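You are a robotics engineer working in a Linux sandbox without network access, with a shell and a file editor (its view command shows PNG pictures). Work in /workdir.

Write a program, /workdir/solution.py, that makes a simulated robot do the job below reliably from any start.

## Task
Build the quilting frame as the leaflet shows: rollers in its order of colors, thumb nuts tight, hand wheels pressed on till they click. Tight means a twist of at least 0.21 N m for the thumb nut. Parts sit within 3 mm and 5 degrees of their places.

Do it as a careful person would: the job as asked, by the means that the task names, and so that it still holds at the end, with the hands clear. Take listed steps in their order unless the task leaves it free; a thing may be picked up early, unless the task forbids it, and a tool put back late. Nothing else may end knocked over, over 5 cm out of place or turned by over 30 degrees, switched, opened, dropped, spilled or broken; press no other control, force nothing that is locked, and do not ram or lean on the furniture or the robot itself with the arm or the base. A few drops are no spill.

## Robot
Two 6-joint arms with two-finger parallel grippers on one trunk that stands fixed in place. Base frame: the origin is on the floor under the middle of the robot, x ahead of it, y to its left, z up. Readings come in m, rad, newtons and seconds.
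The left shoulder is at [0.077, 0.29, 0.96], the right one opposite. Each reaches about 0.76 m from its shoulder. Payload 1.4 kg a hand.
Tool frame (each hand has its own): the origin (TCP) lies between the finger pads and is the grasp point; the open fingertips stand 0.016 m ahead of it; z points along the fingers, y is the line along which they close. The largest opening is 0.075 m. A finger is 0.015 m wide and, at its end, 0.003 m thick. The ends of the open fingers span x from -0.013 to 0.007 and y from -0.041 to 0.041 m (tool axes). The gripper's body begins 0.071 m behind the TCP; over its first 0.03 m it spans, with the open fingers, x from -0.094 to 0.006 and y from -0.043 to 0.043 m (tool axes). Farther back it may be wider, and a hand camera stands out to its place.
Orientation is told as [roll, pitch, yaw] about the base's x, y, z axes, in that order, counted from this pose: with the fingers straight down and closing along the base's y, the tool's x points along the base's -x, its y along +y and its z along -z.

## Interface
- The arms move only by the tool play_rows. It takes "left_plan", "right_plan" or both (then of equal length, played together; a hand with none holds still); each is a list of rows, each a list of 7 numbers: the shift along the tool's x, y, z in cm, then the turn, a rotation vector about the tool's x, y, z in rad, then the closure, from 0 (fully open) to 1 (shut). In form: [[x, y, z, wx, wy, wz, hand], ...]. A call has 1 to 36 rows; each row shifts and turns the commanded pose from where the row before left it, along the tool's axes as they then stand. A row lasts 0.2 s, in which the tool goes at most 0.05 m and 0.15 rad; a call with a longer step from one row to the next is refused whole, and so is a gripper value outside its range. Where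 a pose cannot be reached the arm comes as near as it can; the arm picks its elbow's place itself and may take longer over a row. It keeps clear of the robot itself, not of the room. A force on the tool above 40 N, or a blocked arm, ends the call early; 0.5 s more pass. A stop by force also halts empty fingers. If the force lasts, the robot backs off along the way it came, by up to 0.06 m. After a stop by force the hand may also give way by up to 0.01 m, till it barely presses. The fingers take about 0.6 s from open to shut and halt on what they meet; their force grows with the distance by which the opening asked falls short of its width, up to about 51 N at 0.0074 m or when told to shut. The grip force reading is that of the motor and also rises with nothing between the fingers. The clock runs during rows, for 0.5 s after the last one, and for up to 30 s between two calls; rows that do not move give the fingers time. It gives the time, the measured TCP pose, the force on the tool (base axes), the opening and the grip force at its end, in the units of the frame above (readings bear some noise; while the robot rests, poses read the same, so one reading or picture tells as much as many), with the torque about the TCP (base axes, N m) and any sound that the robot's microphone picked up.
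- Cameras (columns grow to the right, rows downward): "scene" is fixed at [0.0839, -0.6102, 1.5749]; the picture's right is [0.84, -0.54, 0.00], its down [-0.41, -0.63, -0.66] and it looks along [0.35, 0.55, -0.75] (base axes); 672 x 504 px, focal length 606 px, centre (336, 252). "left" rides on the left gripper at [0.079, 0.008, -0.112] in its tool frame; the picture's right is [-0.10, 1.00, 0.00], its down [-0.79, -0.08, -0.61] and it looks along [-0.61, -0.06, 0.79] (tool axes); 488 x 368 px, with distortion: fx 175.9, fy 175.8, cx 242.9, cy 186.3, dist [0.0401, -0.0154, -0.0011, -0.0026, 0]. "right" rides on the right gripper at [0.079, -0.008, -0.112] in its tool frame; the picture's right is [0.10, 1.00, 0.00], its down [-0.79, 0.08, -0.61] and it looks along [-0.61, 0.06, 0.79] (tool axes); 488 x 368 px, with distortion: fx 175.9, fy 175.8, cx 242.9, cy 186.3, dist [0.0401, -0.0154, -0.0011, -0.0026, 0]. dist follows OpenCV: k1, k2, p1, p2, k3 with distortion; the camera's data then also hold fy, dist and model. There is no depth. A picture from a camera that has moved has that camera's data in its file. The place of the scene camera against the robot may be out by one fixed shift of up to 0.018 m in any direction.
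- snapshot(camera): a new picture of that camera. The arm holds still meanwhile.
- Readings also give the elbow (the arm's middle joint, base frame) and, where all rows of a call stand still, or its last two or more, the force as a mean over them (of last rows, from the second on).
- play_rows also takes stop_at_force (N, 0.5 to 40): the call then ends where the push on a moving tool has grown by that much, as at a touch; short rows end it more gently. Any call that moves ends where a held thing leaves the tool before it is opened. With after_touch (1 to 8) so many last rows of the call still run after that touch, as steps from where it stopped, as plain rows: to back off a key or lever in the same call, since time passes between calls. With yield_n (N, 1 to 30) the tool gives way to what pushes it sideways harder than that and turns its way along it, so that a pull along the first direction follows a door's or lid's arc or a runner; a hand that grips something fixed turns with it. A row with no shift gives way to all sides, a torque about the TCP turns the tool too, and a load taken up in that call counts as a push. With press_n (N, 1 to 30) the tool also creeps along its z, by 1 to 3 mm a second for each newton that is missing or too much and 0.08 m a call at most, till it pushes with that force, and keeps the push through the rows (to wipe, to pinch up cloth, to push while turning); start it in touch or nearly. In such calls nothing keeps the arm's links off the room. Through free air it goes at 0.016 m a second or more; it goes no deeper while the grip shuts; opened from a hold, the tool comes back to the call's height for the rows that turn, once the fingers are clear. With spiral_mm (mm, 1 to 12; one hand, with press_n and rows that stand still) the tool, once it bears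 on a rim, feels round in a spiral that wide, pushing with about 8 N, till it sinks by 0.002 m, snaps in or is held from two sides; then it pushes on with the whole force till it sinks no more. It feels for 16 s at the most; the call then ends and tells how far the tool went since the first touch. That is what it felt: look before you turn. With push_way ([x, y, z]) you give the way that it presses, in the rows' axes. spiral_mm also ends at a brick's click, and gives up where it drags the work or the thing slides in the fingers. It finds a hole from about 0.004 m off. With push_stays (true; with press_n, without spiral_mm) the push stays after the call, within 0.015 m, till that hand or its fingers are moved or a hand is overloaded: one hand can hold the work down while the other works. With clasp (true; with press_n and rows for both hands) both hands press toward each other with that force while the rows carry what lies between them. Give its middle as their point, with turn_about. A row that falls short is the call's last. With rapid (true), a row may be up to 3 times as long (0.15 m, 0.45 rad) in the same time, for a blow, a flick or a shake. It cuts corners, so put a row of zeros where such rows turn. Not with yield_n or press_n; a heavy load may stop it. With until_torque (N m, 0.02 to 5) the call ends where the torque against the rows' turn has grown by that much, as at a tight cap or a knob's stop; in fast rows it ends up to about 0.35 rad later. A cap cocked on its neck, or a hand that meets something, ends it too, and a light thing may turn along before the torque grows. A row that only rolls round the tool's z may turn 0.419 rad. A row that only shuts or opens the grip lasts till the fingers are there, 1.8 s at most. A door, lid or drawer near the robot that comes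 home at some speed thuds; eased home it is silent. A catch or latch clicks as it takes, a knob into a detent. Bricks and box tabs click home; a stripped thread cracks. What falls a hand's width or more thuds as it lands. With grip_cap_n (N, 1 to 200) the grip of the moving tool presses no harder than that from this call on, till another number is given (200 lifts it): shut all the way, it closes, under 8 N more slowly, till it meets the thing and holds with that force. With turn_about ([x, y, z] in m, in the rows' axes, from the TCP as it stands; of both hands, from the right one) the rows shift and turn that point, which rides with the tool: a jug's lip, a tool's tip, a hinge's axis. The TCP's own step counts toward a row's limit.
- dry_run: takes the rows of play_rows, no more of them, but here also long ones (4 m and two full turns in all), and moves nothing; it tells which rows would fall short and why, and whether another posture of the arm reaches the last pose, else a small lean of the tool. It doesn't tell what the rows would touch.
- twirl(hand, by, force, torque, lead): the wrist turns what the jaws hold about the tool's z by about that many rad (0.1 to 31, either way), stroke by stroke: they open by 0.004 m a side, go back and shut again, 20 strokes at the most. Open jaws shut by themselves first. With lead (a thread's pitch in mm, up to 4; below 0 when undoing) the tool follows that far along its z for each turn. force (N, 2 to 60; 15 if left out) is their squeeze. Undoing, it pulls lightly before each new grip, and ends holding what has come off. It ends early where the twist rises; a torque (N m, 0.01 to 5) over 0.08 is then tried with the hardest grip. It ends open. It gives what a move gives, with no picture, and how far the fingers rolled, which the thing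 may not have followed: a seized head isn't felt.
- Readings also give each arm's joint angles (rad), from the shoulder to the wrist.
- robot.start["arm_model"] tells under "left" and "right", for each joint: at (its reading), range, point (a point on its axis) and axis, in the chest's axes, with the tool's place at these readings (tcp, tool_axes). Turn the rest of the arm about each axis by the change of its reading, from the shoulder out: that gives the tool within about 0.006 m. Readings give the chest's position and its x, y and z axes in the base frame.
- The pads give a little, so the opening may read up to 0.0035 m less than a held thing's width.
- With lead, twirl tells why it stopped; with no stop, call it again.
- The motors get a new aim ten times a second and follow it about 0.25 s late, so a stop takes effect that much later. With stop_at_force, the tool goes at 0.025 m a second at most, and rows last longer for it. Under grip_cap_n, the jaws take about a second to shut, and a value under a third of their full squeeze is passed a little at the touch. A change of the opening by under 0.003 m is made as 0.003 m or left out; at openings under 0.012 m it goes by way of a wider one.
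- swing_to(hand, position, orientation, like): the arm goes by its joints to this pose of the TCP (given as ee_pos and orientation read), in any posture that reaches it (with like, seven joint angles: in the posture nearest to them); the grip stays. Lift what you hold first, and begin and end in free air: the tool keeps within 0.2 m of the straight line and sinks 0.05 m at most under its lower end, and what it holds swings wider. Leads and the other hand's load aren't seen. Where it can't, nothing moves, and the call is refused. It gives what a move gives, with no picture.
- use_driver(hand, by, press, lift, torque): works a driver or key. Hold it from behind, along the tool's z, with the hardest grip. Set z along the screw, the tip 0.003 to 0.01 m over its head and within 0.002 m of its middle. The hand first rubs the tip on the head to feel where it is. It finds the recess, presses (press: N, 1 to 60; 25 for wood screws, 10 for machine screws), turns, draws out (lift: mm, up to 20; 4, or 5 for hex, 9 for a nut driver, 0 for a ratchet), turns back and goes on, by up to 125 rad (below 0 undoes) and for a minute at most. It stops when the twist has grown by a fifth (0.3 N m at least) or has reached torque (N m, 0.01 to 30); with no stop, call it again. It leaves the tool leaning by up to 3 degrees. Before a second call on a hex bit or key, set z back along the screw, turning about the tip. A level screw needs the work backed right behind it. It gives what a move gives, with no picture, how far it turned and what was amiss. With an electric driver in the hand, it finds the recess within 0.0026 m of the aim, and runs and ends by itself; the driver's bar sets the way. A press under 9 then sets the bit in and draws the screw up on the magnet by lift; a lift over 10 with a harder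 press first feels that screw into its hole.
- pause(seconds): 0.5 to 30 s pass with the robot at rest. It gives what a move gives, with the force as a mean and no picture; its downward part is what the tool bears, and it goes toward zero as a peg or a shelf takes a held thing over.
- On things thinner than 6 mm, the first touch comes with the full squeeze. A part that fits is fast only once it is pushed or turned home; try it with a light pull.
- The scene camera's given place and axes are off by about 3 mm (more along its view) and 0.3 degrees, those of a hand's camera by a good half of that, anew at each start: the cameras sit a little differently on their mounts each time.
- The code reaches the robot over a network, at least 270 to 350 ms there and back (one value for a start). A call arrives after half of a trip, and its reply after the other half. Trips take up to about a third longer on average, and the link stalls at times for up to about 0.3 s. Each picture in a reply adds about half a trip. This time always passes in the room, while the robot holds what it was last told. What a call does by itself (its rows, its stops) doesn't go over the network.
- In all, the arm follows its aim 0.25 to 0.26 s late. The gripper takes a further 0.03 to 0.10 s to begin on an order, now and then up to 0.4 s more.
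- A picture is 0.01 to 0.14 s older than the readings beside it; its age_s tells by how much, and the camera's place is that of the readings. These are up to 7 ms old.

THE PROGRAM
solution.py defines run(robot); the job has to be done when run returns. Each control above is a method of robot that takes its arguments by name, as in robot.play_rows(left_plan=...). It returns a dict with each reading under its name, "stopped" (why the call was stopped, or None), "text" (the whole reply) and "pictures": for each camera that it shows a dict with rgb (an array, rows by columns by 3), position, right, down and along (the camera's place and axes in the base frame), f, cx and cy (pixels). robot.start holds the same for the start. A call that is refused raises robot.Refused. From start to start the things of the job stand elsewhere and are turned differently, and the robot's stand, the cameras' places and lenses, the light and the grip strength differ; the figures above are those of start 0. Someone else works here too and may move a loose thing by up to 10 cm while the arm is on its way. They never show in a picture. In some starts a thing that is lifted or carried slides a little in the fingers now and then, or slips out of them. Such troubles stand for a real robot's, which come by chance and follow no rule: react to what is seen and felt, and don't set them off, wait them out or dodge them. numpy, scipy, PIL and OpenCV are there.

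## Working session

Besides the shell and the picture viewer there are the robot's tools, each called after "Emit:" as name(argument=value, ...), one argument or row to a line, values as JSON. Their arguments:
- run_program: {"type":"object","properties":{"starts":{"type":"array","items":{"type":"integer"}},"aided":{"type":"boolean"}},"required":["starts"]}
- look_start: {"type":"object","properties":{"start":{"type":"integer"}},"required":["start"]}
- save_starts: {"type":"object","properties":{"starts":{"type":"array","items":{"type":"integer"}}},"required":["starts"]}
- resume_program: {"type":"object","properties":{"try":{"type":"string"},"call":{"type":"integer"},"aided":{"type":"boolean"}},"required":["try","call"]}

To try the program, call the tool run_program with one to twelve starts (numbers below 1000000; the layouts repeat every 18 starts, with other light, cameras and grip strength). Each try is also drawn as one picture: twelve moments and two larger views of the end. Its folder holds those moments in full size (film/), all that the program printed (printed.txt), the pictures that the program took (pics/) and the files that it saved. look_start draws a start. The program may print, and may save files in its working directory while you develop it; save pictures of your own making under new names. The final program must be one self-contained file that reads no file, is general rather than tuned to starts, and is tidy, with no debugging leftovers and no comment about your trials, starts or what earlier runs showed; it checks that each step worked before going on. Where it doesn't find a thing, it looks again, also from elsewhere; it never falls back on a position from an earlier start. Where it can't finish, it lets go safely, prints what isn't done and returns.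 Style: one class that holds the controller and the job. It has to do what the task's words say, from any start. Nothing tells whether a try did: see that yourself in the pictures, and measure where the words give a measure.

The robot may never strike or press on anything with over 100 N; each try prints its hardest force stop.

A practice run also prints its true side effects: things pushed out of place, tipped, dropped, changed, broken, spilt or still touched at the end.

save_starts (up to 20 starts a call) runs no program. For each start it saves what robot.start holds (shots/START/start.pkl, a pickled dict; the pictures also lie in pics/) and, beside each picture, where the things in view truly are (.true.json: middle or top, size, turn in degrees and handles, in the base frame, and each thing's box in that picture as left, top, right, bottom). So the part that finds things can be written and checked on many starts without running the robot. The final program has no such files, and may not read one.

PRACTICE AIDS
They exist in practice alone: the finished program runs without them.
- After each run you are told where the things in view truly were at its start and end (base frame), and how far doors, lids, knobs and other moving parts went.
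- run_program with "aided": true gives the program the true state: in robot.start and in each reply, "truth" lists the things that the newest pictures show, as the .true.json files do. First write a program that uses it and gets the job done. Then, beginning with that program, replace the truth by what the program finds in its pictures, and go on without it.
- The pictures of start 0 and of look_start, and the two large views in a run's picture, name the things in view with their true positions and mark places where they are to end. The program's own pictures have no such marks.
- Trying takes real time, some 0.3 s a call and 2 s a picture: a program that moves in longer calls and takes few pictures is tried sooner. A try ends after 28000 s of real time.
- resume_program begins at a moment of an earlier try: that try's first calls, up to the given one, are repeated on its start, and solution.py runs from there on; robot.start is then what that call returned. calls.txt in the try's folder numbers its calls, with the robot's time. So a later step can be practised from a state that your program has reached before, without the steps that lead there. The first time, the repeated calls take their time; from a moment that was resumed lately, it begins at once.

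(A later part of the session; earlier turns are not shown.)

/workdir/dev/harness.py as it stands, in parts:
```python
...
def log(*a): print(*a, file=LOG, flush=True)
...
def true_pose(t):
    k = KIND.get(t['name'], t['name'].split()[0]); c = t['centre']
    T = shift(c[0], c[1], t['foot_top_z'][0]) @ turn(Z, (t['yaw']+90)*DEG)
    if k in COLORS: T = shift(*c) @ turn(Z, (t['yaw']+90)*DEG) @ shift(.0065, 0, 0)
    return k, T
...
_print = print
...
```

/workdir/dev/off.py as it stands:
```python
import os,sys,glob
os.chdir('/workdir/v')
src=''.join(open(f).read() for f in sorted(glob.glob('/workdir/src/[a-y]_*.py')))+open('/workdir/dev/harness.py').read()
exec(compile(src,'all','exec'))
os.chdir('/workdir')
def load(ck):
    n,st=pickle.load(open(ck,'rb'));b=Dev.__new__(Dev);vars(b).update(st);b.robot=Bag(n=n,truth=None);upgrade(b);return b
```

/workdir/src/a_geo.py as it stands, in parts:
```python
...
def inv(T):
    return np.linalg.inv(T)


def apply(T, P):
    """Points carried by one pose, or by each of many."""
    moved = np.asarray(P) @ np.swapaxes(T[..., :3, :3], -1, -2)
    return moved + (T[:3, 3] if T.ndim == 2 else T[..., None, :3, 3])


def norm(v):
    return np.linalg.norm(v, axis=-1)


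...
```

```bash
cd /workdir
for r in 88 91; do echo == $r; grep -n "press \|!!\|PRINT\|PUT wheel\|SEATED wheel" runs/032_start$r/log.txt | sed -n '/PUT wheel/,$p' | cut -c1-210 | head -48; done
```

```text
== 88
1265:[1195 t=3138 w=6634] PUT wheel [ 0.058 -0.111  0.067]
1316:[1246 t=3280 w=6788] press 8 out -0.9 [-2.7, -7.4, 0.0] [-8.6, 7.3, 2.4] [-0.2  0.9  0.5  0.1 -0.1  0.1] [-1.5 -1.3 -0.4  0.  -0.  -0.6]
1317:[1247 t=3282 w=6800] press 15 out -2.6 [-5.5, -11.2, 1.7] [-9.6, 10.6, 2.8] [-0.7  2.6  0.8  0.1 -0.1  0.3] [-1.4 -3.1  0.3  0.2 -0.1 -1. ]
1318:[1248 t=3284 w=6809] press 21 out -4.5 [1.4, -15.7, -2.8] [5.9, 15.6, -1.2] [-1.1  4.4  1.1  0.1 -0.1  0.7] [-2.7 -5.1 -0.4  0.2 -0.1 -1.2]
1319:[1249 t=3286 w=6817] press 27 out -6.0 [-2.3, -18.9, 0.8] [2.0, 19.6, -0.5] [-1.8  6.   0.8  0.2 -0.   0.8] [-3.3 -6.5 -0.3  0.2 -0.1 -1.3]
1320:[1250 t=3287 w=6825] press 32 out -7.3 [2.0, -21.9, -0.9] [-9.1, 23.8, 2.2] [-2.1  7.3  0.4  0.2  0.   0.8] [-3.4 -7.9  0.1  0.1 -0.3 -1.4]
1321:   !! 1251 play_rows None {'heard': 'snap'}
1322:[1251 t=3289 w=6833] press 36 out -8.4 [-6.1, -22.5, 2.5] [5.6, 25.1, -0.6] [-1.9  8.4  0.1  0.2 -0.   0.9] [-3.7 -9.   0.   0.1 -0.2 -1.5]
1327:[1257 t=3298 w=6890] SEATED wheel out 0.0 match 0.66 shown 31 paint 0.91
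1330:[1257 t=3298 w=6890] PUT wheel [ 0.    -0.111  0.067]
1381:PRINT The wheel catches on its way in.
1384:[1310 t=3457 w=7225] press 8 out -4.5 [-4.0, -8.7, 1.0] [-2.7, 7.0, 2.0] [ 0.4  4.5  0.  -0.4 -0.2  0.1] [-0.4  1.7 -0.8 -0.1  0.2 -0.1]
1385:[1311 t=3459 w=7239] press 15 out -4.7 [-3.9, -11.8, 1.4] [0.3, 14.7, -0.1] [ 0.1  4.7 -0.1 -0.1 -0.1  0.3] [-1.2 -0.6 -1.  -0.   0.3 -0.3]
1386:[1312 t=3461 w=7251] press 21 out -5.4 [-4.3, -15.5, -0.6] [3.9, 18.1, -0.9] [-0.4  5.4 -0.1 -0.2 -0.2  0.3] [-1.7 -1.7 -0.8 -0.   0.3 -0.5]
1387:[1313 t=3463 w=7262] press 27 out -6.9 [-2.2, -21.6, -3.0] [-3.5, 22.9, 3.6] [-1.1  6.9  0.1 -0.2 -0.2  0.5] [-2.  -3.3 -1.  -0.1  0.1 -0.6]
1388:[1314 t=3465 w=7273] press 32 out -8.2 [1.0, -24.5, -5.4] [5.0, 24.7, -0.7] [-1.4  8.2  0.1 -0.2 -0.2  0.6] [-2.9 -3.8 -1.1 -0.1 -0.  -0.7]
1389:[1315 t=3466 w=7284] press 36 out -8.7 [3.3, -27.8, -5.4] [-1.0, 28.7, 1.5] [-1.6  8.6  0.1 -0.2 -0.2  0.7] [-3.2 -5.1 -1.  -0.1  0.2 -0.8]
1390:[1316 t=3468 w=7296] press 40 out -9.3 [-4.9, -31.2, -3.1] [3.7, 32.1, -1.3] [-1.7  9.3  0.7 -0.1 -0.4  0.7] [-3.3 -5.8 -1.  -0.1  0.1 -0.9]
1391:[1317 t=3470 w=7308] press 44 out -10.2 [-4.9, -32.7, 1.2] [-1.7, 34.2, 1.2] [-2.1 10.1 -0.1 -0.1 -0.4  0.9] [-3.  -6.4 -0.4 -0.1  0.1 -1.2]
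1392:[1318 t=3472 w=7318] press 48 out -11.2 [2.1, -34.4, -6.1] [5.7, 36.8, -0.5] [-2.8 11.2 -0.  -0.1 -0.4  1. ] [-3.5 -7.4 -0.6 -0.1  0.1 -1.3]
1393:   !! 1319 play_rows stopped in row 4 (left hand): the force on the tool passed its limit at 43 N (the readings are from after the stop); the commanded pose is now the measured one {}
1394:[1319 t=3474 w=7331] press 52 out -6.5 [-0.5, -12.8, -0.7] [0.8, 10.9, -0.5] [-0.4  6.5 -0.8 -0.2 -0.2  0.1] [-1.3 -2.3  0.3 -0.3 -0.  -0.2]
1395:   !! 1320 play_rows stopped in row 3 (left hand): the force on the tool passed its limit at 54 N (the readings are from after the stop); the commanded pose is now the measured one {}
1396:[1320 t=3475 w=7341] press 68 out -6.3 [-4.5, -11.5, -0.1] [-3.8, 10.0, 1.7] [-0.3  6.4 -0.9 -0.3 -0.3 -0.1] [-1.2 -2.3  0.3 -0.3 -0.  -0.2]
1397:   !! 1321 play_rows stopped in row 3 (left hand): the force on the tool passed its limit at 53 N (the readings are from after the stop); the commanded pose is now the measured one {}
1398:[1321 t=3476 w=7350] press 84 out -6.1 [-0.2, -12.0, -0.5] [2.4, 10.8, -0.6] [ 0.1  6.1 -0.8 -0.3 -0.5 -0.4] [-1.4 -2.3  0.5 -0.3  0.  -0.2]
1400:PRINT Mishap: the wheel does not click.
1418:[1341 t=3528 w=7461] PUT wheel [ 0.    -0.111  0.067]
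1449:[1371 t=3599 w=7584] press 8 out -1.7 [5.0, -7.0, -4.2] [1.0, 4.1, 0.2] [-0.6  1.7 -0.3  0.3 -0.   0.2] [-1.3 -2.4  2.1 -0.1 -0.  -0.1]
1450:[1372 t=3600 w=7593] press 15 out -3.0 [-3.7, -8.2, 0.0] [-6.4, 10.5, 2.0] [-1.2  3.  -0.4  0.2  0.2  0.3] [-1.5 -4.2  1.9 -0.1 -0.2 -0.4]
1451:[1373 t=3602 w=7603] press 21 out -4.1 [-5.1, -10.3, -0.5] [3.3, 14.0, -1.2] [-1.6  4.1 -0.2 -0.   0.3  0.5] [-2.  -5.6  1.7 -0.2 -0.2 -0.6]
1452:[1374 t=3604 w=7611] press 27 out -5.4 [0.6, -16.4, -0.1] [-6.5, 18.4, 2.4] [-1.9  5.4  0.  -0.3  0.4  0.7] [-2.4 -6.8  1.7 -0.2 -0.2 -0.7]
1453:[1375 t=3606 w=7619] press 32 out -6.5 [3.2, -20.5, -2.2] [-2.2, 19.9, 1.4] [-2.1  6.6  0.6 -0.1  0.1  0.9] [-2.6 -7.8  1.9 -0.3 -0.3 -1. ]
1454:[1376 t=3607 w=7628] press 36 out -7.3 [4.2, -25.1, -1.2] [3.7, 22.9, 0.3] [-2.6  7.3 -0.2  0.2 -0.1  0.8] [-3.4 -8.7  1.6 -0.3 -0.3 -1.1]
1455:[1377 t=3609 w=7637] press 40 out -8.2 [-0.7, -25.9, -0.5] [2.8, 24.6, 0.2] [-2.6  8.2  0.7 -0.   0.3  1. ] [-3.5 -9.2  1.6 -0.3 -0.3 -1.2]
1456:[1378 t=3611 w=7646] press 44 out -9.1 [2.2, -29.9, 0.4] [-2.3, 27.4, 0.1] [-2.7  9.1  0.5  0.2  0.4  1.1] [ -3.6 -10.2   2.   -0.3  -0.2  -1.3]
1457:[1379 t=3612 w=7655] press 48 out -9.9 [-5.4, -28.1, 0.2] [2.1, 30.4, 0.9] [-3.3 10.   0.2 -0.2  0.3  1.1] [ -4.  -11.1   2.   -0.3  -0.2  -1.4]
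1458:[1380 t=3614 w=7665] press 52 out -10.4 [4.0, -32.9, -0.9] [-5.6, 34.9, 2.8] [-3.5 10.5  0.1 -0.   0.   1.2] [ -4.3 -12.    1.5  -0.5  -0.2  -1.5]
1459:   !! 1381 play_rows stopped in row 3 (left hand): the force on the tool passed its limit at 45 N (the readings are from after the stop); the commanded pose is now the measured one {}
1460:[1381 t=3616 w=7673] press 68 out -6.9 [3.6, -13.8, -0.1] [0.5, 10.1, -0.7] [-2.1  7.1  0.3 -0.7  0.5  0.9] [-3.  -8.3  2.5 -0.4 -0.3 -1.1]
1461:   !! 1382 play_rows stopped in row 3 (left hand): the force on the tool passed its limit at 56 N (the readings are from after the stop); the commanded pose is now the measured one {}
1462:[1382 t=3617 w=7682] press 84 out -6.9 [-5.3, -8.2, 0.7] [-3.9, 9.6, 0.6] [-2.5  7.  -0.8 -0.7 -0.4  0.9] [-2.8 -8.4  2.7 -0.4 -0.4 -1. ]
1464:PRINT Mishap: the wheel does not click.
1482:[1405 t=3674 w=7845] PUT wheel [ 0.    -0.111  0.067]
1514:[1436 t=3745 w=7957] press 8 out -1.8 [-1.4, -5.0, -1.9] [-0.6, 3.7, 0.7] [-0.7  1.8 -0.6 -0.  -0.2  0.1] [-2.3 -1.5  1.5 -0.2  0.1 -0.4]
1515:[1437 t=3747 w=7966] press 15 out -3.2 [3.6, -10.9, -0.5] [-3.3, 8.4, 2.3] [-1.3  3.2 -0.8 -0.  -0.2  0.3] [-1.9 -3.2  1.6 -0.2  0.2 -0.6]
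1516:[1438 t=3748 w=7976] press 21 out -4.6 [-5.5, -11.8, -0.1] [3.2, 11.4, 0.4] [-1.9  4.6 -0.8 -0.  -0.1  0.5] [-2.7 -4.4  1.6 -0.2  0.1 -0.8]
1517:[1439 t=3750 w=7985] press 27 out -5.8 [-6.8, -16.8, 1.2] [2.4, 16.4, -0.4] [-2.2  5.9 -0.9 -0.  -0.1  0.7] [-3.3 -5.8  1.5 -0.2  0.  -0.9]
== 91
1106:[1036 t=2525 w=4258] PUT wheel [ 0.058 -0.111  0.067]
1156:PRINT The wheel catches on its way in.
1157:   !! 1087 play_rows stopped in row 3 (right hand): it sank and bears again, or is held from two sides; the commanded pose is now the measured one {}
1160:[1089 t=2671 w=4447] press 8 out -2.0 [3.2, -6.5, -3.3] [6.1, 6.3, -5.3] [ 0.5  2.  -1.   0.1  0.1 -0.5] [-1.5  0.5 -3.  -0.   0.4 -0.2]
1161:[1090 t=2673 w=4459] press 15 out -4.2 [0.5, -11.5, -3.7] [-6.4, 13.6, 1.1] [-0.1  4.2 -0.7  0.   0.1 -0.2] [-2.1 -1.5 -3.1 -0.   0.5 -0.4]
1162:[1091 t=2674 w=4470] press 21 out -5.5 [-4.3, -15.3, 0.5] [6.4, 16.8, -3.7] [-0.1  5.4 -0.4  0.   0.   0.2] [-3.  -2.9 -2.8 -0.1  0.3 -0.4]
1163:[1092 t=2676 w=4481] press 27 out -7.0 [-4.1, -18.9, -0.3] [1.4, 20.9, -1.6] [-1.1  7.  -1.2  0.1  0.4  0.4] [-3.4 -4.6 -3.1 -0.   0.5 -0.6]
1164:[1093 t=2678 w=4493] press 32 out -8.0 [-8.4, -22.9, 3.0] [-6.0, 25.4, -0.3] [-1.1  8.  -0.5  0.1  0.2  0.5] [-3.8 -6.2 -2.5 -0.1  0.3 -0.8]
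1165:[1094 t=2679 w=4505] press 36 out -8.9 [1.8, -26.6, -3.3] [7.6, 27.4, -3.1] [-1.6  9.  -0.8  0.1  0.3  0.5] [-4.6 -6.7 -3.1 -0.   0.4 -0.7]
1166:[1095 t=2681 w=4516] press 40 out -10.1 [-8.3, -28.2, 2.7] [1.4, 29.0, -0.7] [-1.6 10.2 -0.6  0.1  0.3  0.6] [-4.4 -8.  -2.3  0.1  0.5 -1.2]
1167:[1096 t=2683 w=4526] press 44 out -11.1 [-7.8, -31.6, 0.3] [-5.8, 32.2, 1.7] [-1.7 11.2 -0.5 -0.   0.3  0.7] [-5.2 -9.1 -2.9  0.   0.2 -1.3]
1168:[1097 t=2684 w=4537] press 48 out -11.7 [-2.9, -34.4, 0.6] [6.8, 35.3, -3.2] [-2.  11.8 -0.6  0.   0.3  0.8] [ -5.7 -10.2  -2.9   0.    0.1  -1.2]
1169:[1098 t=2686 w=4545] press 52 out -12.6 [-4.3, -37.9, 2.1] [8.0, 37.9, -4.1] [-2.3 12.7 -0.5  0.   0.3  0.9] [ -5.7 -10.9  -2.8  -0.    0.3  -1.2]
1170:   !! 1099 play_rows stopped in row 2 (left hand): the force on the tool passed its limit at 46 N (the readings are from after the stop); the commanded pose is now the measured one {}
1171:[1099 t=2687 w=4552] press 68 out -7.1 [-2.7, -11.1, 1.0] [-2.3, 10.7, 1.1] [ 0.5  7.1 -0.5  0.1  0.4 -0.1] [-2.6 -4.2 -1.5 -0.   0.3 -0.5]
1172:   !! 1100 play_rows stopped in row 3 (left hand): the force on the tool passed its limit at 50 N (the readings are from after the stop); the commanded pose is now the measured one {}
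1173:[1100 t=2689 w=4560] press 84 out -6.9 [1.3, -11.5, -1.1] [1.3, 11.5, -1.2] [ 0.6  6.9 -1.   0.1  0.4 -0.3] [-2.2 -4.2 -1.  -0.   0.2 -0.4]
1175:PRINT Mishap: the wheel does not click.
1193:[1122 t=2741 w=4662] PUT wheel [ 0.058 -0.111  0.067]
1225:[1154 t=2814 w=4836] press 8 out -2.3 [-0.5, -3.7, 0.6] [0.0, 7.3, -1.7] [-0.5  2.3  0.4 -0.3  0.1  0.2] [ 0.   0.6 -0.1  0.  -0.3  0. ]
1226:[1155 t=2816 w=4851] press 15 out -4.2 [-0.5, -9.8, 1.5] [3.5, 12.3, -0.8] [-1.   4.2 -0.1 -0.2  0.1  0.4] [-0.9 -1.2 -0.8  0.  -0.  -0.1]
1227:[1156 t=2818 w=4865] press 21 out -5.5 [1.2, -13.6, -0.8] [0.8, 15.5, -3.0] [-1.7  5.5 -0.5 -0.2  0.2  0.4] [-1.8 -2.8 -0.6  0.1  0.  -0.3]
1228:[1157 t=2820 w=4876] press 27 out -6.8 [2.9, -16.1, -1.9] [-3.3, 20.8, -0.5] [-1.7  6.8 -0.3 -0.3  0.2  0.4] [-2.3 -4.4 -0.1  0.  -0.1 -0.5]
1229:[1158 t=2821 w=4887] press 32 out -8.4 [-2.0, -20.8, 1.2] [-3.8, 24.0, -0.1] [-1.9  8.4  0.  -0.2  0.3  0.5] [-2.4 -5.8 -0.2  0.   0.  -0.6]
1230:[1159 t=2823 w=4898] press 36 out -9.3 [-9.2, -24.6, 1.9] [6.5, 26.7, -2.0] [-2.1  9.3 -0.  -0.2  0.3  0.6] [-3.  -6.6 -0.7  0.   0.1 -0.7]
1231:[1160 t=2825 w=4910] press 40 out -10.0 [-2.0, -26.1, 1.4] [7.2, 28.7, -4.1] [-2.2 10.  -0.1 -0.1  0.3  0.7] [-3.5 -7.7 -0.4  0.   0.1 -0.8]
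1232:[1161 t=2826 w=4921] press 44 out -11.1 [0.0, -27.8, -1.4] [-4.3, 31.1, 1.8] [-2.8 11.2 -0.3 -0.1  0.3  0.8] [-3.5 -8.8 -0.4  0.  -0.  -1. ]
1233:[1162 t=2828 w=4934] press 48 out -12.5 [0.1, -31.6, 0.6] [-4.7, 35.1, 1.0] [-3.1 12.6 -0.2 -0.2  0.3  0.9] [ -3.9 -10.   -0.3   0.    0.1  -1.2]
1234:[1163 t=2830 w=4945] press 52 out -13.2 [1.0, -33.9, -1.6] [3.8, 36.9, -0.7] [-3.2 13.3 -0.2 -0.2  0.3  0.9] [ -4.1 -11.1  -0.2   0.    0.   -1.4]
1235:   !! 1164 play_rows stopped in row 2 (left hand): the force on the tool passed its limit at 44 N (the readings are from after the stop); the commanded pose is now the measured one {}
1236:[1164 t=2831 w=4954] press 68 out -8.0 [-1.5, -10.0, 1.1] [-7.3, 12.2, 1.7] [-0.4  8.1 -1.  -0.3  0.4 -0.1] [-1.6 -4.2 -1.1  0.1  0.  -0.5]
1237:   !! 1165 play_rows stopped in row 4 (left hand): the force on the tool passed its limit at 51 N (the readings are from after the stop); the commanded pose is now the measured one {}
1238:[1165 t=2832 w=4965] press 84 out -7.6 [-2.0, -11.5, 0.3] [-7.5, 9.5, 2.2] [ 0.3  7.7 -1.7 -0.5  0.4 -0.5] [-1.7 -4.2 -1.5  0.1 -0.  -0.3]
1240:PRINT Mishap: the wheel does not click.
1258:[1187 t=2882 w=5079] PUT wheel [ 0.058 -0.111  0.067]
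1312:[1241 t=3022 w=5304] press 8 out -2.0 [5.7, -7.4, -1.3] [-6.7, 7.6, 2.6] [-2.2  2.  -0.7  0.2  0.2  0.1] [ 0.5  0.2  1.9 -0.2 -0.2 -0.2]
1313:[1242 t=3024 w=5312] press 15 out -4.0 [5.5, -11.5, -1.1] [-1.3, 13.7, 2.1] [-2.3  4.  -0.5  0.3  0.2  0.2] [ 0.  -1.7  1.8 -0.2 -0.2 -0.4]
1314:[1243 t=3025 w=5321] press 21 out -4.9 [-9.7, -12.5, 1.1] [3.9, 17.6, 0.1] [-2.4  5.   0.2 -0.1  0.6  0.4] [-0.6 -2.9  2.  -0.3 -0.2 -0.5]
1315:[1244 t=3027 w=5329] press 27 out -6.4 [-7.2, -17.4, 0.8] [-0.3, 20.4, -0.5] [-3.1  6.5 -1.  -0.   0.3  0.6] [-1.2 -4.6  2.  -0.3 -0.2 -0.6]
1316:[1245 t=3028 w=5337] press 32 out -7.9 [-6.3, -21.1, 1.1] [-7.7, 24.8, 2.5] [-3.4  8.  -0.2  0.   0.4  0.5] [-1.7 -6.3  1.9 -0.3 -0.3 -1. ]
1317:[1246 t=3030 w=5345] press 36 out -8.8 [-7.1, -22.7, 1.2] [2.8, 26.4, 0.3] [-3.5  8.9  0.  -0.1  0.5  0.6] [-2.2 -7.2  1.8 -0.4 -0.3 -1.1]
1318:[1247 t=3032 w=5353] press 40 out -9.8 [-9.7, -25.7, 1.5] [-6.5, 28.7, 3.8] [-3.5  9.9  0.3 -0.2  0.3  0.8] [-2.7 -7.9  1.4 -0.4 -0.2 -1.1]
1319:[1248 t=3033 w=5362] press 44 out -11.0 [-0.9, -29.7, -0.3] [2.7, 31.9, -1.5] [-4.1 11.1  0.  -0.2  0.1  0.9] [-2.9 -9.1  2.3 -0.3 -0.2 -1.1]
1320:[1249 t=3035 w=5371] press 48 out -11.9 [4.9, -32.9, -1.8] [1.0, 34.0, 1.4] [-4.4 12.  -0.  -0.1  0.   0.9] [ -3.4 -10.1   1.9  -0.3  -0.2  -1.3]
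1321:[1250 t=3037 w=5380] press 52 out -12.8 [-8.6, -34.3, 1.2] [1.4, 37.8, 1.1] [-4.3 13.   0.4 -0.1  0.   0.9] [ -3.1 -11.    2.1  -0.3  -0.4  -1.4]
1322:   !! 1251 play_rows stopped in row 2 (left hand): the force on the tool passed its limit at 45 N (the readings are from after the stop); the commanded pose is now the measured one {}
1323:[1251 t=3038 w=5388] press 68 out -7.7 [-4.1, -9.3, 2.1] [-5.7, 12.3, 2.1] [-2.5  7.8 -0.8 -0.6  0.3  0.2] [-0.6 -4.5  1.9 -0.3 -0.3 -0.7]
1324:   !! 1252 play_rows stopped in row 3 (left hand): the force on the tool passed its limit at 49 N (the readings are from after the stop); the commanded pose is now the measured one {}
```

```bash
cd /workdir; cat > dev/q52.py <<'E'
exec(open('/workdir/dev/off.py').read())
import re
for d in sorted(glob.glob('runs/%s*' % sys.argv[1])):
    rec = {r[0]: r[3] for r in pickle.load(open(d + '/rec.pkl', 'rb'))}; seq = []; seqs = []
    for l in open(d + '/log.txt'):
        m = re.match(r'\[(\d+) .*\] press (\d+) ', l)
        if m:
            if m[2] == '8': seq = []; seqs.append(seq)
            seq.append((int(m[1]), int(m[2])))
    for seq in seqs:
        rows = []
        for n, f in seq:
            tr = rec[n].get('truth') or []; get = lambda k: [t for t in tr if k in t['name']]
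            if not get('base') or f > 52 or rec[n]['stopped']: continue
            B = inv(true_pose(get('base')[0])[1]); P = lambda k: [apply(B, t['centre']) * 1e3 for t in get(k)]
            tcp = np.array(rec[n]['right_ee_pos']); w = min(get('wheel'), key=lambda t: norm(t['centre'] - tcp), default=None)
            if w is None: continue
            W = apply(B, w['centre']) * 1e3; R = min(P('roller') + [np.full(3, np.nan)], key=lambda p: abs(p[0] - W[0]) if p[0] == p[0] else 999)
            side = lambda k, s: ([p[1] - W[0] * 0 for p in P(k) if p[1] * s > 0] + [np.nan])[0]
            rows.append([W[0], W[0] - R[0], W[2] - R[2], R[1] - W[1], W[1], R[1] + 6.35, side('cheek', 1), side('rail', 1), side('cheek', -1), side('rail', -1)])
        if not rows: continue
        ok = any('snap' in str(rec[n].get('heard')) for n, f in seq); r = np.array(rows)
        a = np.nanmean(r[1:-1] if len(r) > 2 else r[:1], 0)
        _print(d[-3:], seq[0][0], 'OK ' if ok else 'NO ', seq[-1][1], 'x %.0f dx %.1f dz %.1f dist %.1f last %.1f | wheel %.1f roller %.1f | L cheek %.1f rail %.1f R cheek %.1f rail %.1f' % (*a[:4], r[-1][3], *a[4:]))
E
python3 dev/q52.py 032 2>/dev/null
```

```text
101 890 NO  84 x 59 dx 0.9 dz 0.0 dist 114.9 last 114.9 | wheel -119.9 roller 1.3 | L cheek 100.2 rail 100.7 R cheek -100.7 rail -101.0
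101 953 NO  84 x 58 dx 0.4 dz -0.2 dist 115.0 last 115.4 | wheel -120.3 roller 1.0 | L cheek 100.3 rail 100.3 R cheek -101.0 rail -101.4
101 1020 NO  84 x 58 dx 0.3 dz -0.6 dist 114.7 last 114.5 | wheel -119.9 roller 1.1 | L cheek 100.4 rail 101.2 R cheek -100.8 rail -101.0
101 1102 OK  68 x 58 dx -0.6 dz -1.0 dist 114.7 last 114.5 | wheel -120.2 roller 0.9 | L cheek 100.4 rail 100.6 R cheek -100.7 rail -100.9
102 1066 OK  27 x 59 dx 0.5 dz 0.0 dist 115.0 last 114.0 | wheel -120.0 roller 1.3 | L cheek 101.0 rail 100.0 R cheek -99.0 rail -99.0
102 1125 OK  27 x 2 dx 1.0 dz 0.5 dist 114.0 last 113.0 | wheel -120.0 roller 0.3 | L cheek 101.0 rail 100.0 R cheek -99.0 rail -99.0
102 1188 OK  40 x -55 dx 1.8 dz 0.6 dist 115.0 last 114.0 | wheel -121.0 roller 0.3 | L cheek 102.0 rail 100.0 R cheek -99.0 rail -99.0
108 1050 OK  36 x 59 dx 1.0 dz 0.0 dist 114.4 last 114.4 | wheel -119.4 roller 1.3 | L cheek 100.3 rail 101.3 R cheek -98.3 rail -100.2
108 1112 OK  40 x 2 dx 2.0 dz 0.2 dist 114.8 last 113.4 | wheel -119.8 roller 1.4 | L cheek 100.3 rail 101.3 R cheek -98.3 rail -100.2
108 1178 OK  32 x -57 dx 1.0 dz 0.3 dist 114.7 last 113.4 | wheel -121.3 roller -0.3 | L cheek 100.4 rail 100.4 R cheek -99.3 rail -100.2
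t87 1125 OK  21 x 57 dx -2.0 dz 0.0 dist 115.0 last 114.0 | wheel -121.1 roller 0.3 | L cheek 99.0 rail 101.0 R cheek -100.0 rail -101.0
t87 1188 OK  27 x 1 dx 0.0 dz 0.5 dist 114.1 last 114.1 | wheel -120.1 roller 0.3 | L cheek 100.0 rail 101.0 R cheek -99.1 rail -101.0
t87 1250 OK  21 x -57 dx -0.0 dz 1.0 dist 115.1 last 114.1 | wheel -121.1 roller 0.3 | L cheek 99.0 rail 101.0 R cheek -100.1 rail -101.0
t88 1246 OK  36 x 57 dx -0.5 dz 0.2 dist 114.5 last 114.0 | wheel -121.5 roller -0.7 | L cheek 101.0 rail 99.0 R cheek -101.0 rail -100.0
t88 1310 NO  84 x 1 dx 2.0 dz 1.0 dist 114.3 last 114.0 | wheel -119.0 roller 1.6 | L cheek 101.0 rail 99.0 R cheek -100.0 rail -100.0
t88 1371 NO  84 x 0 dx 1.8 dz 0.0 dist 115.1 last 115.0 | wheel -119.2 roller 2.3 | L cheek 101.0 rail 99.0 R cheek -100.1 rail -100.0
t88 1436 NO  84 x -2 dx 0.0 dz 0.0 dist 115.1 last 115.1 | wheel -120.1 roller 1.3 | L cheek 101.0 rail 99.0 R cheek -101.1 rail -100.1
t88 1503 NO  84 x -2 dx -1.0 dz 0.5 dist 115.5 last 114.1 | wheel -119.6 roller 2.2 | L cheek 101.0 rail 99.0 R cheek -100.1 rail -100.1
t88 1569 NO  84 x -1 dx 0.0 dz 0.0 dist 114.7 last 114.1 | wheel -119.7 roller 1.3 | L cheek 101.0 rail 99.0 R cheek -100.1 rail -100.1
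t88 1632 NO  84 x -1 dx 0.0 dz 0.0 dist 115.1 last 115.1 | wheel -119.1 roller 2.3 | L cheek 101.0 rail 99.0 R cheek -100.1 rail -100.0
t88 1699 NO  84 x -1 dx 1.0 dz 0.0 dist 115.0 last 116.0 | wheel -120.1 roller 1.3 | L cheek 100.9 rail 98.3 R cheek -101.1 rail -100.5
t91 1089 NO  84 x 57 dx -1.2 dz 0.0 dist 115.2 last 115.2 | wheel -120.2 roller 1.4 | L cheek 101.2 rail 100.1 R cheek -100.2 rail -100.2
t91 1154 NO  84 x 58 dx -0.4 dz 0.5 dist 114.2 last 114.1 | wheel -119.1 roller 1.4 | L cheek 101.2 rail 100.1 R cheek -101.1 rail -100.2
t91 1241 NO  84 x 58 dx -0.5 dz 0.0 dist 115.1 last 115.1 | wheel -120.1 roller 1.4 | L cheek 101.1 rail 100.0 R cheek -101.1 rail -100.1
t91 1303 NO  84 x 58 dx -1.1 dz 0.1 dist 115.1 last 115.1 | wheel -120.1 roller 1.4 | L cheek 101.1 rail 100.0 R cheek -100.1 rail -100.1
t91 1368 NO  84 x 59 dx 0.5 dz 0.0 dist 115.1 last 115.0 | wheel -119.0 roller 2.4 | L cheek 101.1 rail 100.0 R cheek -100.1 rail -99.5
t91 1451 NO  84 x 58 dx -1.1 dz 0.6 dist 118.0 last 115.0 | wheel -123.0 roller 1.4 | L cheek 101.0 rail 100.0 R cheek -100.0 rail -99.9
t91 1544 OK  84 x 58 dx -0.2 dz 0.0 dist 115.0 last 115.0 | wheel -120.0 roller 1.3 | L cheek 101.0 rail 100.0 R cheek -100.9 rail -100.0
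t91 1616 OK  32 x 1 dx 0.0 dz 0.0 dist 114.3 last 114.0 | wheel -120.0 roller 0.7 | L cheek 101.0 rail 100.0 R cheek -100.0 rail -100.0
t93 1015 OK  40 x 58 dx -1.0 dz 0.2 dist 115.0 last 114.0 | wheel -122.0 roller -0.6 | L cheek 99.0 rail 98.0 R cheek -101.0 rail -101.0
t93 1080 OK  40 x 2 dx 1.0 dz 0.2 dist 114.8 last 114.0 | wheel -121.8 roller -0.6 | L cheek 99.0 rail 99.0 R cheek -101.0 rail -101.0
t93 1144 OK  32 x -58 dx 0.0 dz 0.0 dist 115.0 last 114.0 | wheel -122.0 roller -0.7 | L cheek 99.0 rail 98.0 R cheek -101.0 rail -102.0
t94 1210 OK  21 x 56 dx -1.1 dz 1.0 dist 114.3 last 114.3 | wheel -121.3 roller -0.7 | L cheek 98.9 rail 98.9 R cheek -101.0 rail -100.0
t94 1269 OK  27 x -1 dx -1.1 dz 0.0 dist 114.3 last 113.3 | wheel -121.3 roller -0.7 | L cheek 98.9 rail 98.9 R cheek -101.0 rail -100.0
t94 1330 OK  32 x -58 dx 0.0 dz 0.0 dist 115.1 last 114.1 | wheel -121.2 roller 0.3 | L cheek 99.0 rail 98.9 R cheek -101.0 rail -100.0
t96 1164 OK  68 x 57 dx -1.0 dz 0.4 dist 114.5 last 114.5 | wheel -119.5 roller 1.4 | L cheek 101.4 rail 101.3 R cheek -99.5 rail -100.5
t96 1231 OK  68 x 0 dx 1.0 dz 0.1 dist 114.4 last 114.4 | wheel -119.4 roller 1.3 | L cheek 101.3 rail 101.3 R cheek -99.4 rail -100.4
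t96 1300 OK  48 x -58 dx 0.6 dz 0.1 dist 114.8 last 114.4 | wheel -118.9 roller 2.2 | L cheek 101.3 rail 101.3 R cheek -98.4 rail -99.4
t97 1049 OK  48 x 58 dx 0.1 dz 0.0 dist 115.0 last 114.0 | wheel -119.0 roller 2.3 | L cheek 101.0 rail 100.1 R cheek -99.0 rail -100.0
t98 1098 OK  27 x 60 dx 0.0 dz 0.5 dist 115.3 last 114.3 | wheel -120.1 roller 1.5 | L cheek 100.2 rail 99.1 R cheek -99.1 rail -100.2
t98 1159 OK  32 x 0 dx -1.0 dz 0.0 dist 115.2 last 114.2 | wheel -120.1 roller 1.4 | L cheek 101.2 rail 100.1 R cheek -99.1 rail -99.2
t98 1224 OK  32 x -59 dx -1.4 dz 0.7 dist 114.2 last 113.2 | wheel -120.3 roller 0.3 | L cheek 101.2 rail 100.1 R cheek -99.2 rail -99.2
t99 1140 OK  32 x 56 dx -1.7 dz 0.7 dist 114.4 last 114.1 | wheel -121.4 roller -0.6 | L cheek 101.0 rail 99.0 R cheek -99.0 rail -100.1
t99 1205 OK  40 x -0 dx -1.0 dz 0.0 dist 114.8 last 114.0 | wheel -121.0 roller 0.2 | L cheek 101.0 rail 99.0 R cheek -100.0 rail -101.0
t99 1271 OK  32 x -58 dx -1.0 dz 0.0 dist 114.7 last 114.0 | wheel -120.7 roller 0.4 | L cheek 101.0 rail 99.0 R cheek -100.0 rail -101.0
```

```bash
cd /workdir; grep -v "HELD" runs/032_start97/log.txt | sed -n '/^\[106[0-9] /,$p' | cut -c1-220 | sed -n '18,75p'
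```

```text
[1076 t=2659 w=4548] SETDOWN [0.408 0.176 0.74 ] [0. 0. 1.] [0. 0. 1.]
[1078 t=2665 w=4555] look 1078 left jump [ 0.594 -0.59   0.701 -0.218 -0.312 -0.137] ba6/104 or7/54 ch1/81 ch9/11 ra4/48 cr8/167 wh5/45 wh5/17 nu4/48 wa6/6 held moved [ 0.029 -0.     0.013 -0.    -0.017 -0.   ]
[1078 t=2665 w=4555] look 1078 left jump [ 0.29  -0.37   0.269 -0.041 -0.114 -0.085] ba6/103 or8/51 ch1/82 ch10/9 ra4/47 cr8/167 wh5/42 wh6/17 nu4/49 wa6/6 held moved [-0.009  0.    -0.004  0.     0.005  0.   ]
[1078 t=2665 w=4555] look 1078 left jump [ 0.29  -0.37   0.269 -0.041 -0.114 -0.085] ba6/103 or8/51 ch1/82 ch10/9 ra4/47 cr8/167 wh5/42 wh6/17 nu4/49 wa6/6 held moved [-0.009  0.    -0.004  0.     0.005  0.   ]
[1078 t=2665 w=4555] look 1078 left jump [-0.068 -0.052 -0.026  0.008 -0.031 -0.   ] ba6/103 or7/53 ch1/82 ch10/9 ra4/53 cr8/166 wh5/44 wh6/17 nu4/48 wa7/6 held moved [ 0.006 -0.     0.003 -0.    -0.004 -0.   ]
[1079 t=2671 w=4559]   steer l err [ 0.1  0.5 -0.1 -0.3 -0.3 -0.2] F [0.9, -1.0, 0.4] z 32.6
[1080 t=2673 w=4562]   steer l err [ 0.3 -0.1  0.4 -0.3 -0.4 -0.2] F [-1.1, 0.8, 1.8] z 25.2
[1081 t=2675 w=4563]   steer l err [-1.9  1.2  0.2  0.2  0.2 -0.3] F [-3.3, 2.9, 1.8] z 20.0
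[1081 t=2675 w=4563]   truth wheel belief-true [ 3.6  4.7 -0.7] yaw -100.8 [0.402, 0.173, 0.75] -32.0 1 [0.74, 0.759]
[1082 t=2676 w=4564]   jaws [('l', 0.0406, 0.0406, 0.1)]
[1084 t=2679 w=4566] look 1084 left jump [ 0.391  1.493 -0.797  0.09   0.03   0.225] ba7/105 or8/60 ch1/77 ch9/20 ra4/54 cr8/163 wh5/50 wh0/4 wh6/21 nu5/43 wa7/6
[1084 t=2679 w=4568] TAKE wheel [0.406 0.178 0.74 ] right merit 0.80 [-4.649  0.    20.459] w 31 tilt 25
[1087 t=2694 w=4576] look 1087 right jump [-1.025  0.155  0.634 -0.114 -0.069 -0.061] ba9/25 or4/10 ch4/57 ra4/44 cr8/178 st7/14 wh7/32 wh9/5 nu3/58 wa2/20
[1089 t=2700 w=4579]   steer r err [ 0.2 -0.2  0.5  0.   0.  -0.2] F [-5.2, -6.7, 0.5] z 40.1
[1090 t=2700 w=4580] look 1090 right jump [ 0.653 -0.463 -0.013 -0.035  0.071 -0.085] ba7/34 ch6/47 ra6/12 cr8/159 st7/14 wh7/38 wh9/7
[1091 t=2703 w=4581]   steer r err [ 2.1  0.1  2.2  0.4 -0.1 -0.3] F [0.3, -0.8, 2.0] z 32.3
[1092 t=2706 w=4582]   steer r err [ 0.8  0.2  0.2  0.3  0.  -0.1] F [-0.3, 0.4, 1.5] z 20.7
[1093 t=2707 w=4584]   jaws [('r', 0, 0.0301, 50.1)]
[1095 t=2710 w=4587] look 1095 right jump [ 0.139 -0.631 -0.912 -0.135 -0.037 -0.014] ba8/24 ch3/51 ra3/31 cr8/163 st7/18 wh9/30 wh9/7 nu2/45 wa1/18 held moved [-0.597  0.011  0.546  0.03   1.04  -0.017]
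[1095 t=2710 w=4587]   truth wheel belief-true [ 2.7  7.3 -0.5] yaw 69.5 [0.402, 0.173, 0.816] -33.0 0 [0.807, 0.825]
[1099 t=2728 w=4607] look 1099 left jump [ 0.582 -1.037  1.145 -0.086 -0.226 -0.022] ba1/91 or6/12 ch2/126 ra9/19 ra3/37 cr8/115 wh4/9 nu8/6 nu9/14 wa8/8 held moved [-0.001 -0.     0.003 -0.     0.004  0.   ]
[1100 t=2732 w=4611]   steer l err [ 1.   2.2  1.1  0.  -0.2 -0.1] F [1.5, 0.5, -0.4] z 81.9
[1101 t=2732 w=4612] look 1101 left jump [ 0.313  0.609  0.043  0.011 -0.033  0.022] ba0/91 or7/11 ch2/117 ra9/19 ra3/33 cr9/90 wh3/9 nu9/3 nu9/13 wa7/3 wa9/9 held moved [ 0.  0. -0.  0. -0. -0.]
[1101 t=2732 w=4613] look 1101 left jump [ 0.114 -0.027 -0.161 -0.026  0.006 -0.029] ba1/93 or1/13 ch1/115 ra10/19 ra3/32 cr9/89 wh2/10 nu6/3 nu4/5 nu10/13 wa9/8 held moved [ 0.  0. -0.  0. -0. -0.]
PRINT Mishap: the frame is no longer in its place.
[1103 t=2737 w=4616]   jaws [('l', 0.01, 0.0101, 0.0)]
[1105 t=2747 w=4629] SETDOWN [ 0.56  -0.125  0.74 ] [0. 0. 1.] [0. 0. 1.]
   !! 1106 play_rows stopped in row 26 (right hand): the force on the tool passed its limit at 47 N (the readings are from after the stop); the commanded pose is now the measured one {}
PRINT Mishap: an arm did not get through: stopped in row 26 (right hand): the force on the tool passed its limit at 47 N (the readings are from after the stop); the commanded pose is now the measured one.
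[1106 t=2755 w=4643] SETDOWN [ 0.56  -0.125  0.74 ] [0. 0. 1.] [0. 0. 1.]
   !! 1107 play_rows stopped in row 5 (right hand): the force on the tool passed its limit at 56 N (the readings are from after the stop); the commanded pose is now the measured one {}
PRINT Mishap: an arm did not get through: stopped in row 5 (right hand): the force on the tool passed its limit at 56 N (the readings are from after the stop); the commanded pose is now the measured one.
[1107 t=2759 w=4658] SETDOWN [ 0.56  -0.125  0.74 ] [0. 0. 1.] [0. 0. 1.]
   !! 1108 play_rows stopped in row 5 (right hand): the force on the tool passed its limit at 52 N (the readings are from after the stop); the commanded pose is now the measured one {}
PRINT Mishap: an arm did not get through: stopped in row 5 (right hand): the force on the tool passed its limit at 52 N (the readings are from after the stop); the commanded pose is now the measured one.
[1108 t=2764 w=4674] SETDOWN [ 0.56  -0.125  0.74 ] [0. 0. 1.] [0. 0. 1.]
   !! 1109 play_rows stopped in row 5 (right hand): the force on the tool passed its limit at 41 N (the readings are from after the stop); the commanded pose is now the measured one {}
PRINT Mishap: an arm did not get through: stopped in row 5 (right hand): the force on the tool passed its limit at 41 N (the readings are from after the stop); the commanded pose is now the measured one.
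[1109 t=2768 w=4691] SETDOWN [ 0.56  -0.125  0.74 ] [0. 0. 1.] [0. 0. 1.]
   !! 1110 play_rows stopped in row 5 (right hand): the force on the tool passed its limit at 54 N (the readings are from after the stop); the commanded pose is now the measured one {}
PRINT Mishap: an arm did not get through: stopped in row 5 (right hand): the force on the tool passed its limit at 54 N (the readings are from after the stop); the commanded pose is now the measured one.
[1110 t=2772 w=4712] SETDOWN [ 0.56  -0.125  0.74 ] [0. 0. 1.] [0. 0. 1.]
   !! 1111 play_rows stopped in row 5 (right hand): the force on the tool passed its limit at 48 N (the readings are from after the stop); the commanded pose is now the measured one {}
PRINT Mishap: an arm did not get through: stopped in row 5 (right hand): the force on the tool passed its limit at 48 N (the readings are from after the stop); the commanded pose is now the measured one.
PRINT Giving up: an arm did not get through: stopped in row 5 (right hand): the force on the tool passed its limit at 48 N (the readings are from after the stop); the commanded pose is now the measured one.
[1111 t=2776 w=4735] SETDOWN [ 0.56  -0.125  0.74 ] [0. 0. 1.] [0. 0. 1.]
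   !! 1112 play_rows stopped in row 6 (right hand): the force on the tool passed its limit at 49 N (the readings are from after the stop); the commanded pose is now the measured one {}
PRINT Giving up: an arm did not get through: stopped in row 6 (right hand): the force on the tool passed its limit at 49 N (the readings are from after the stop); the commanded pose is now the measured one.
PRINT Not done: wheel, wheel.
```

```bash
cd /workdir; wc -l src/*.py; ls runs | tail -15
```

```text
   144 src/a_geo.py
   176 src/b_shapes.py
   233 src/c_vision.py
   201 src/d_reach.py
   239 src/e_belief.py
   208 src/f_motion.py
   173 src/g_finding.py
   297 src/h_handling.py
   161 src/i_job.py
   455 src/j_fit.py
     4 src/z_run.py
  2291 total
031_start94
031_start96
032_start101
032_start102
032_start108
032_start87
032_start88
032_start91
032_start93
032_start94
032_start96
032_start97
032_start98
032_start99
x83
```

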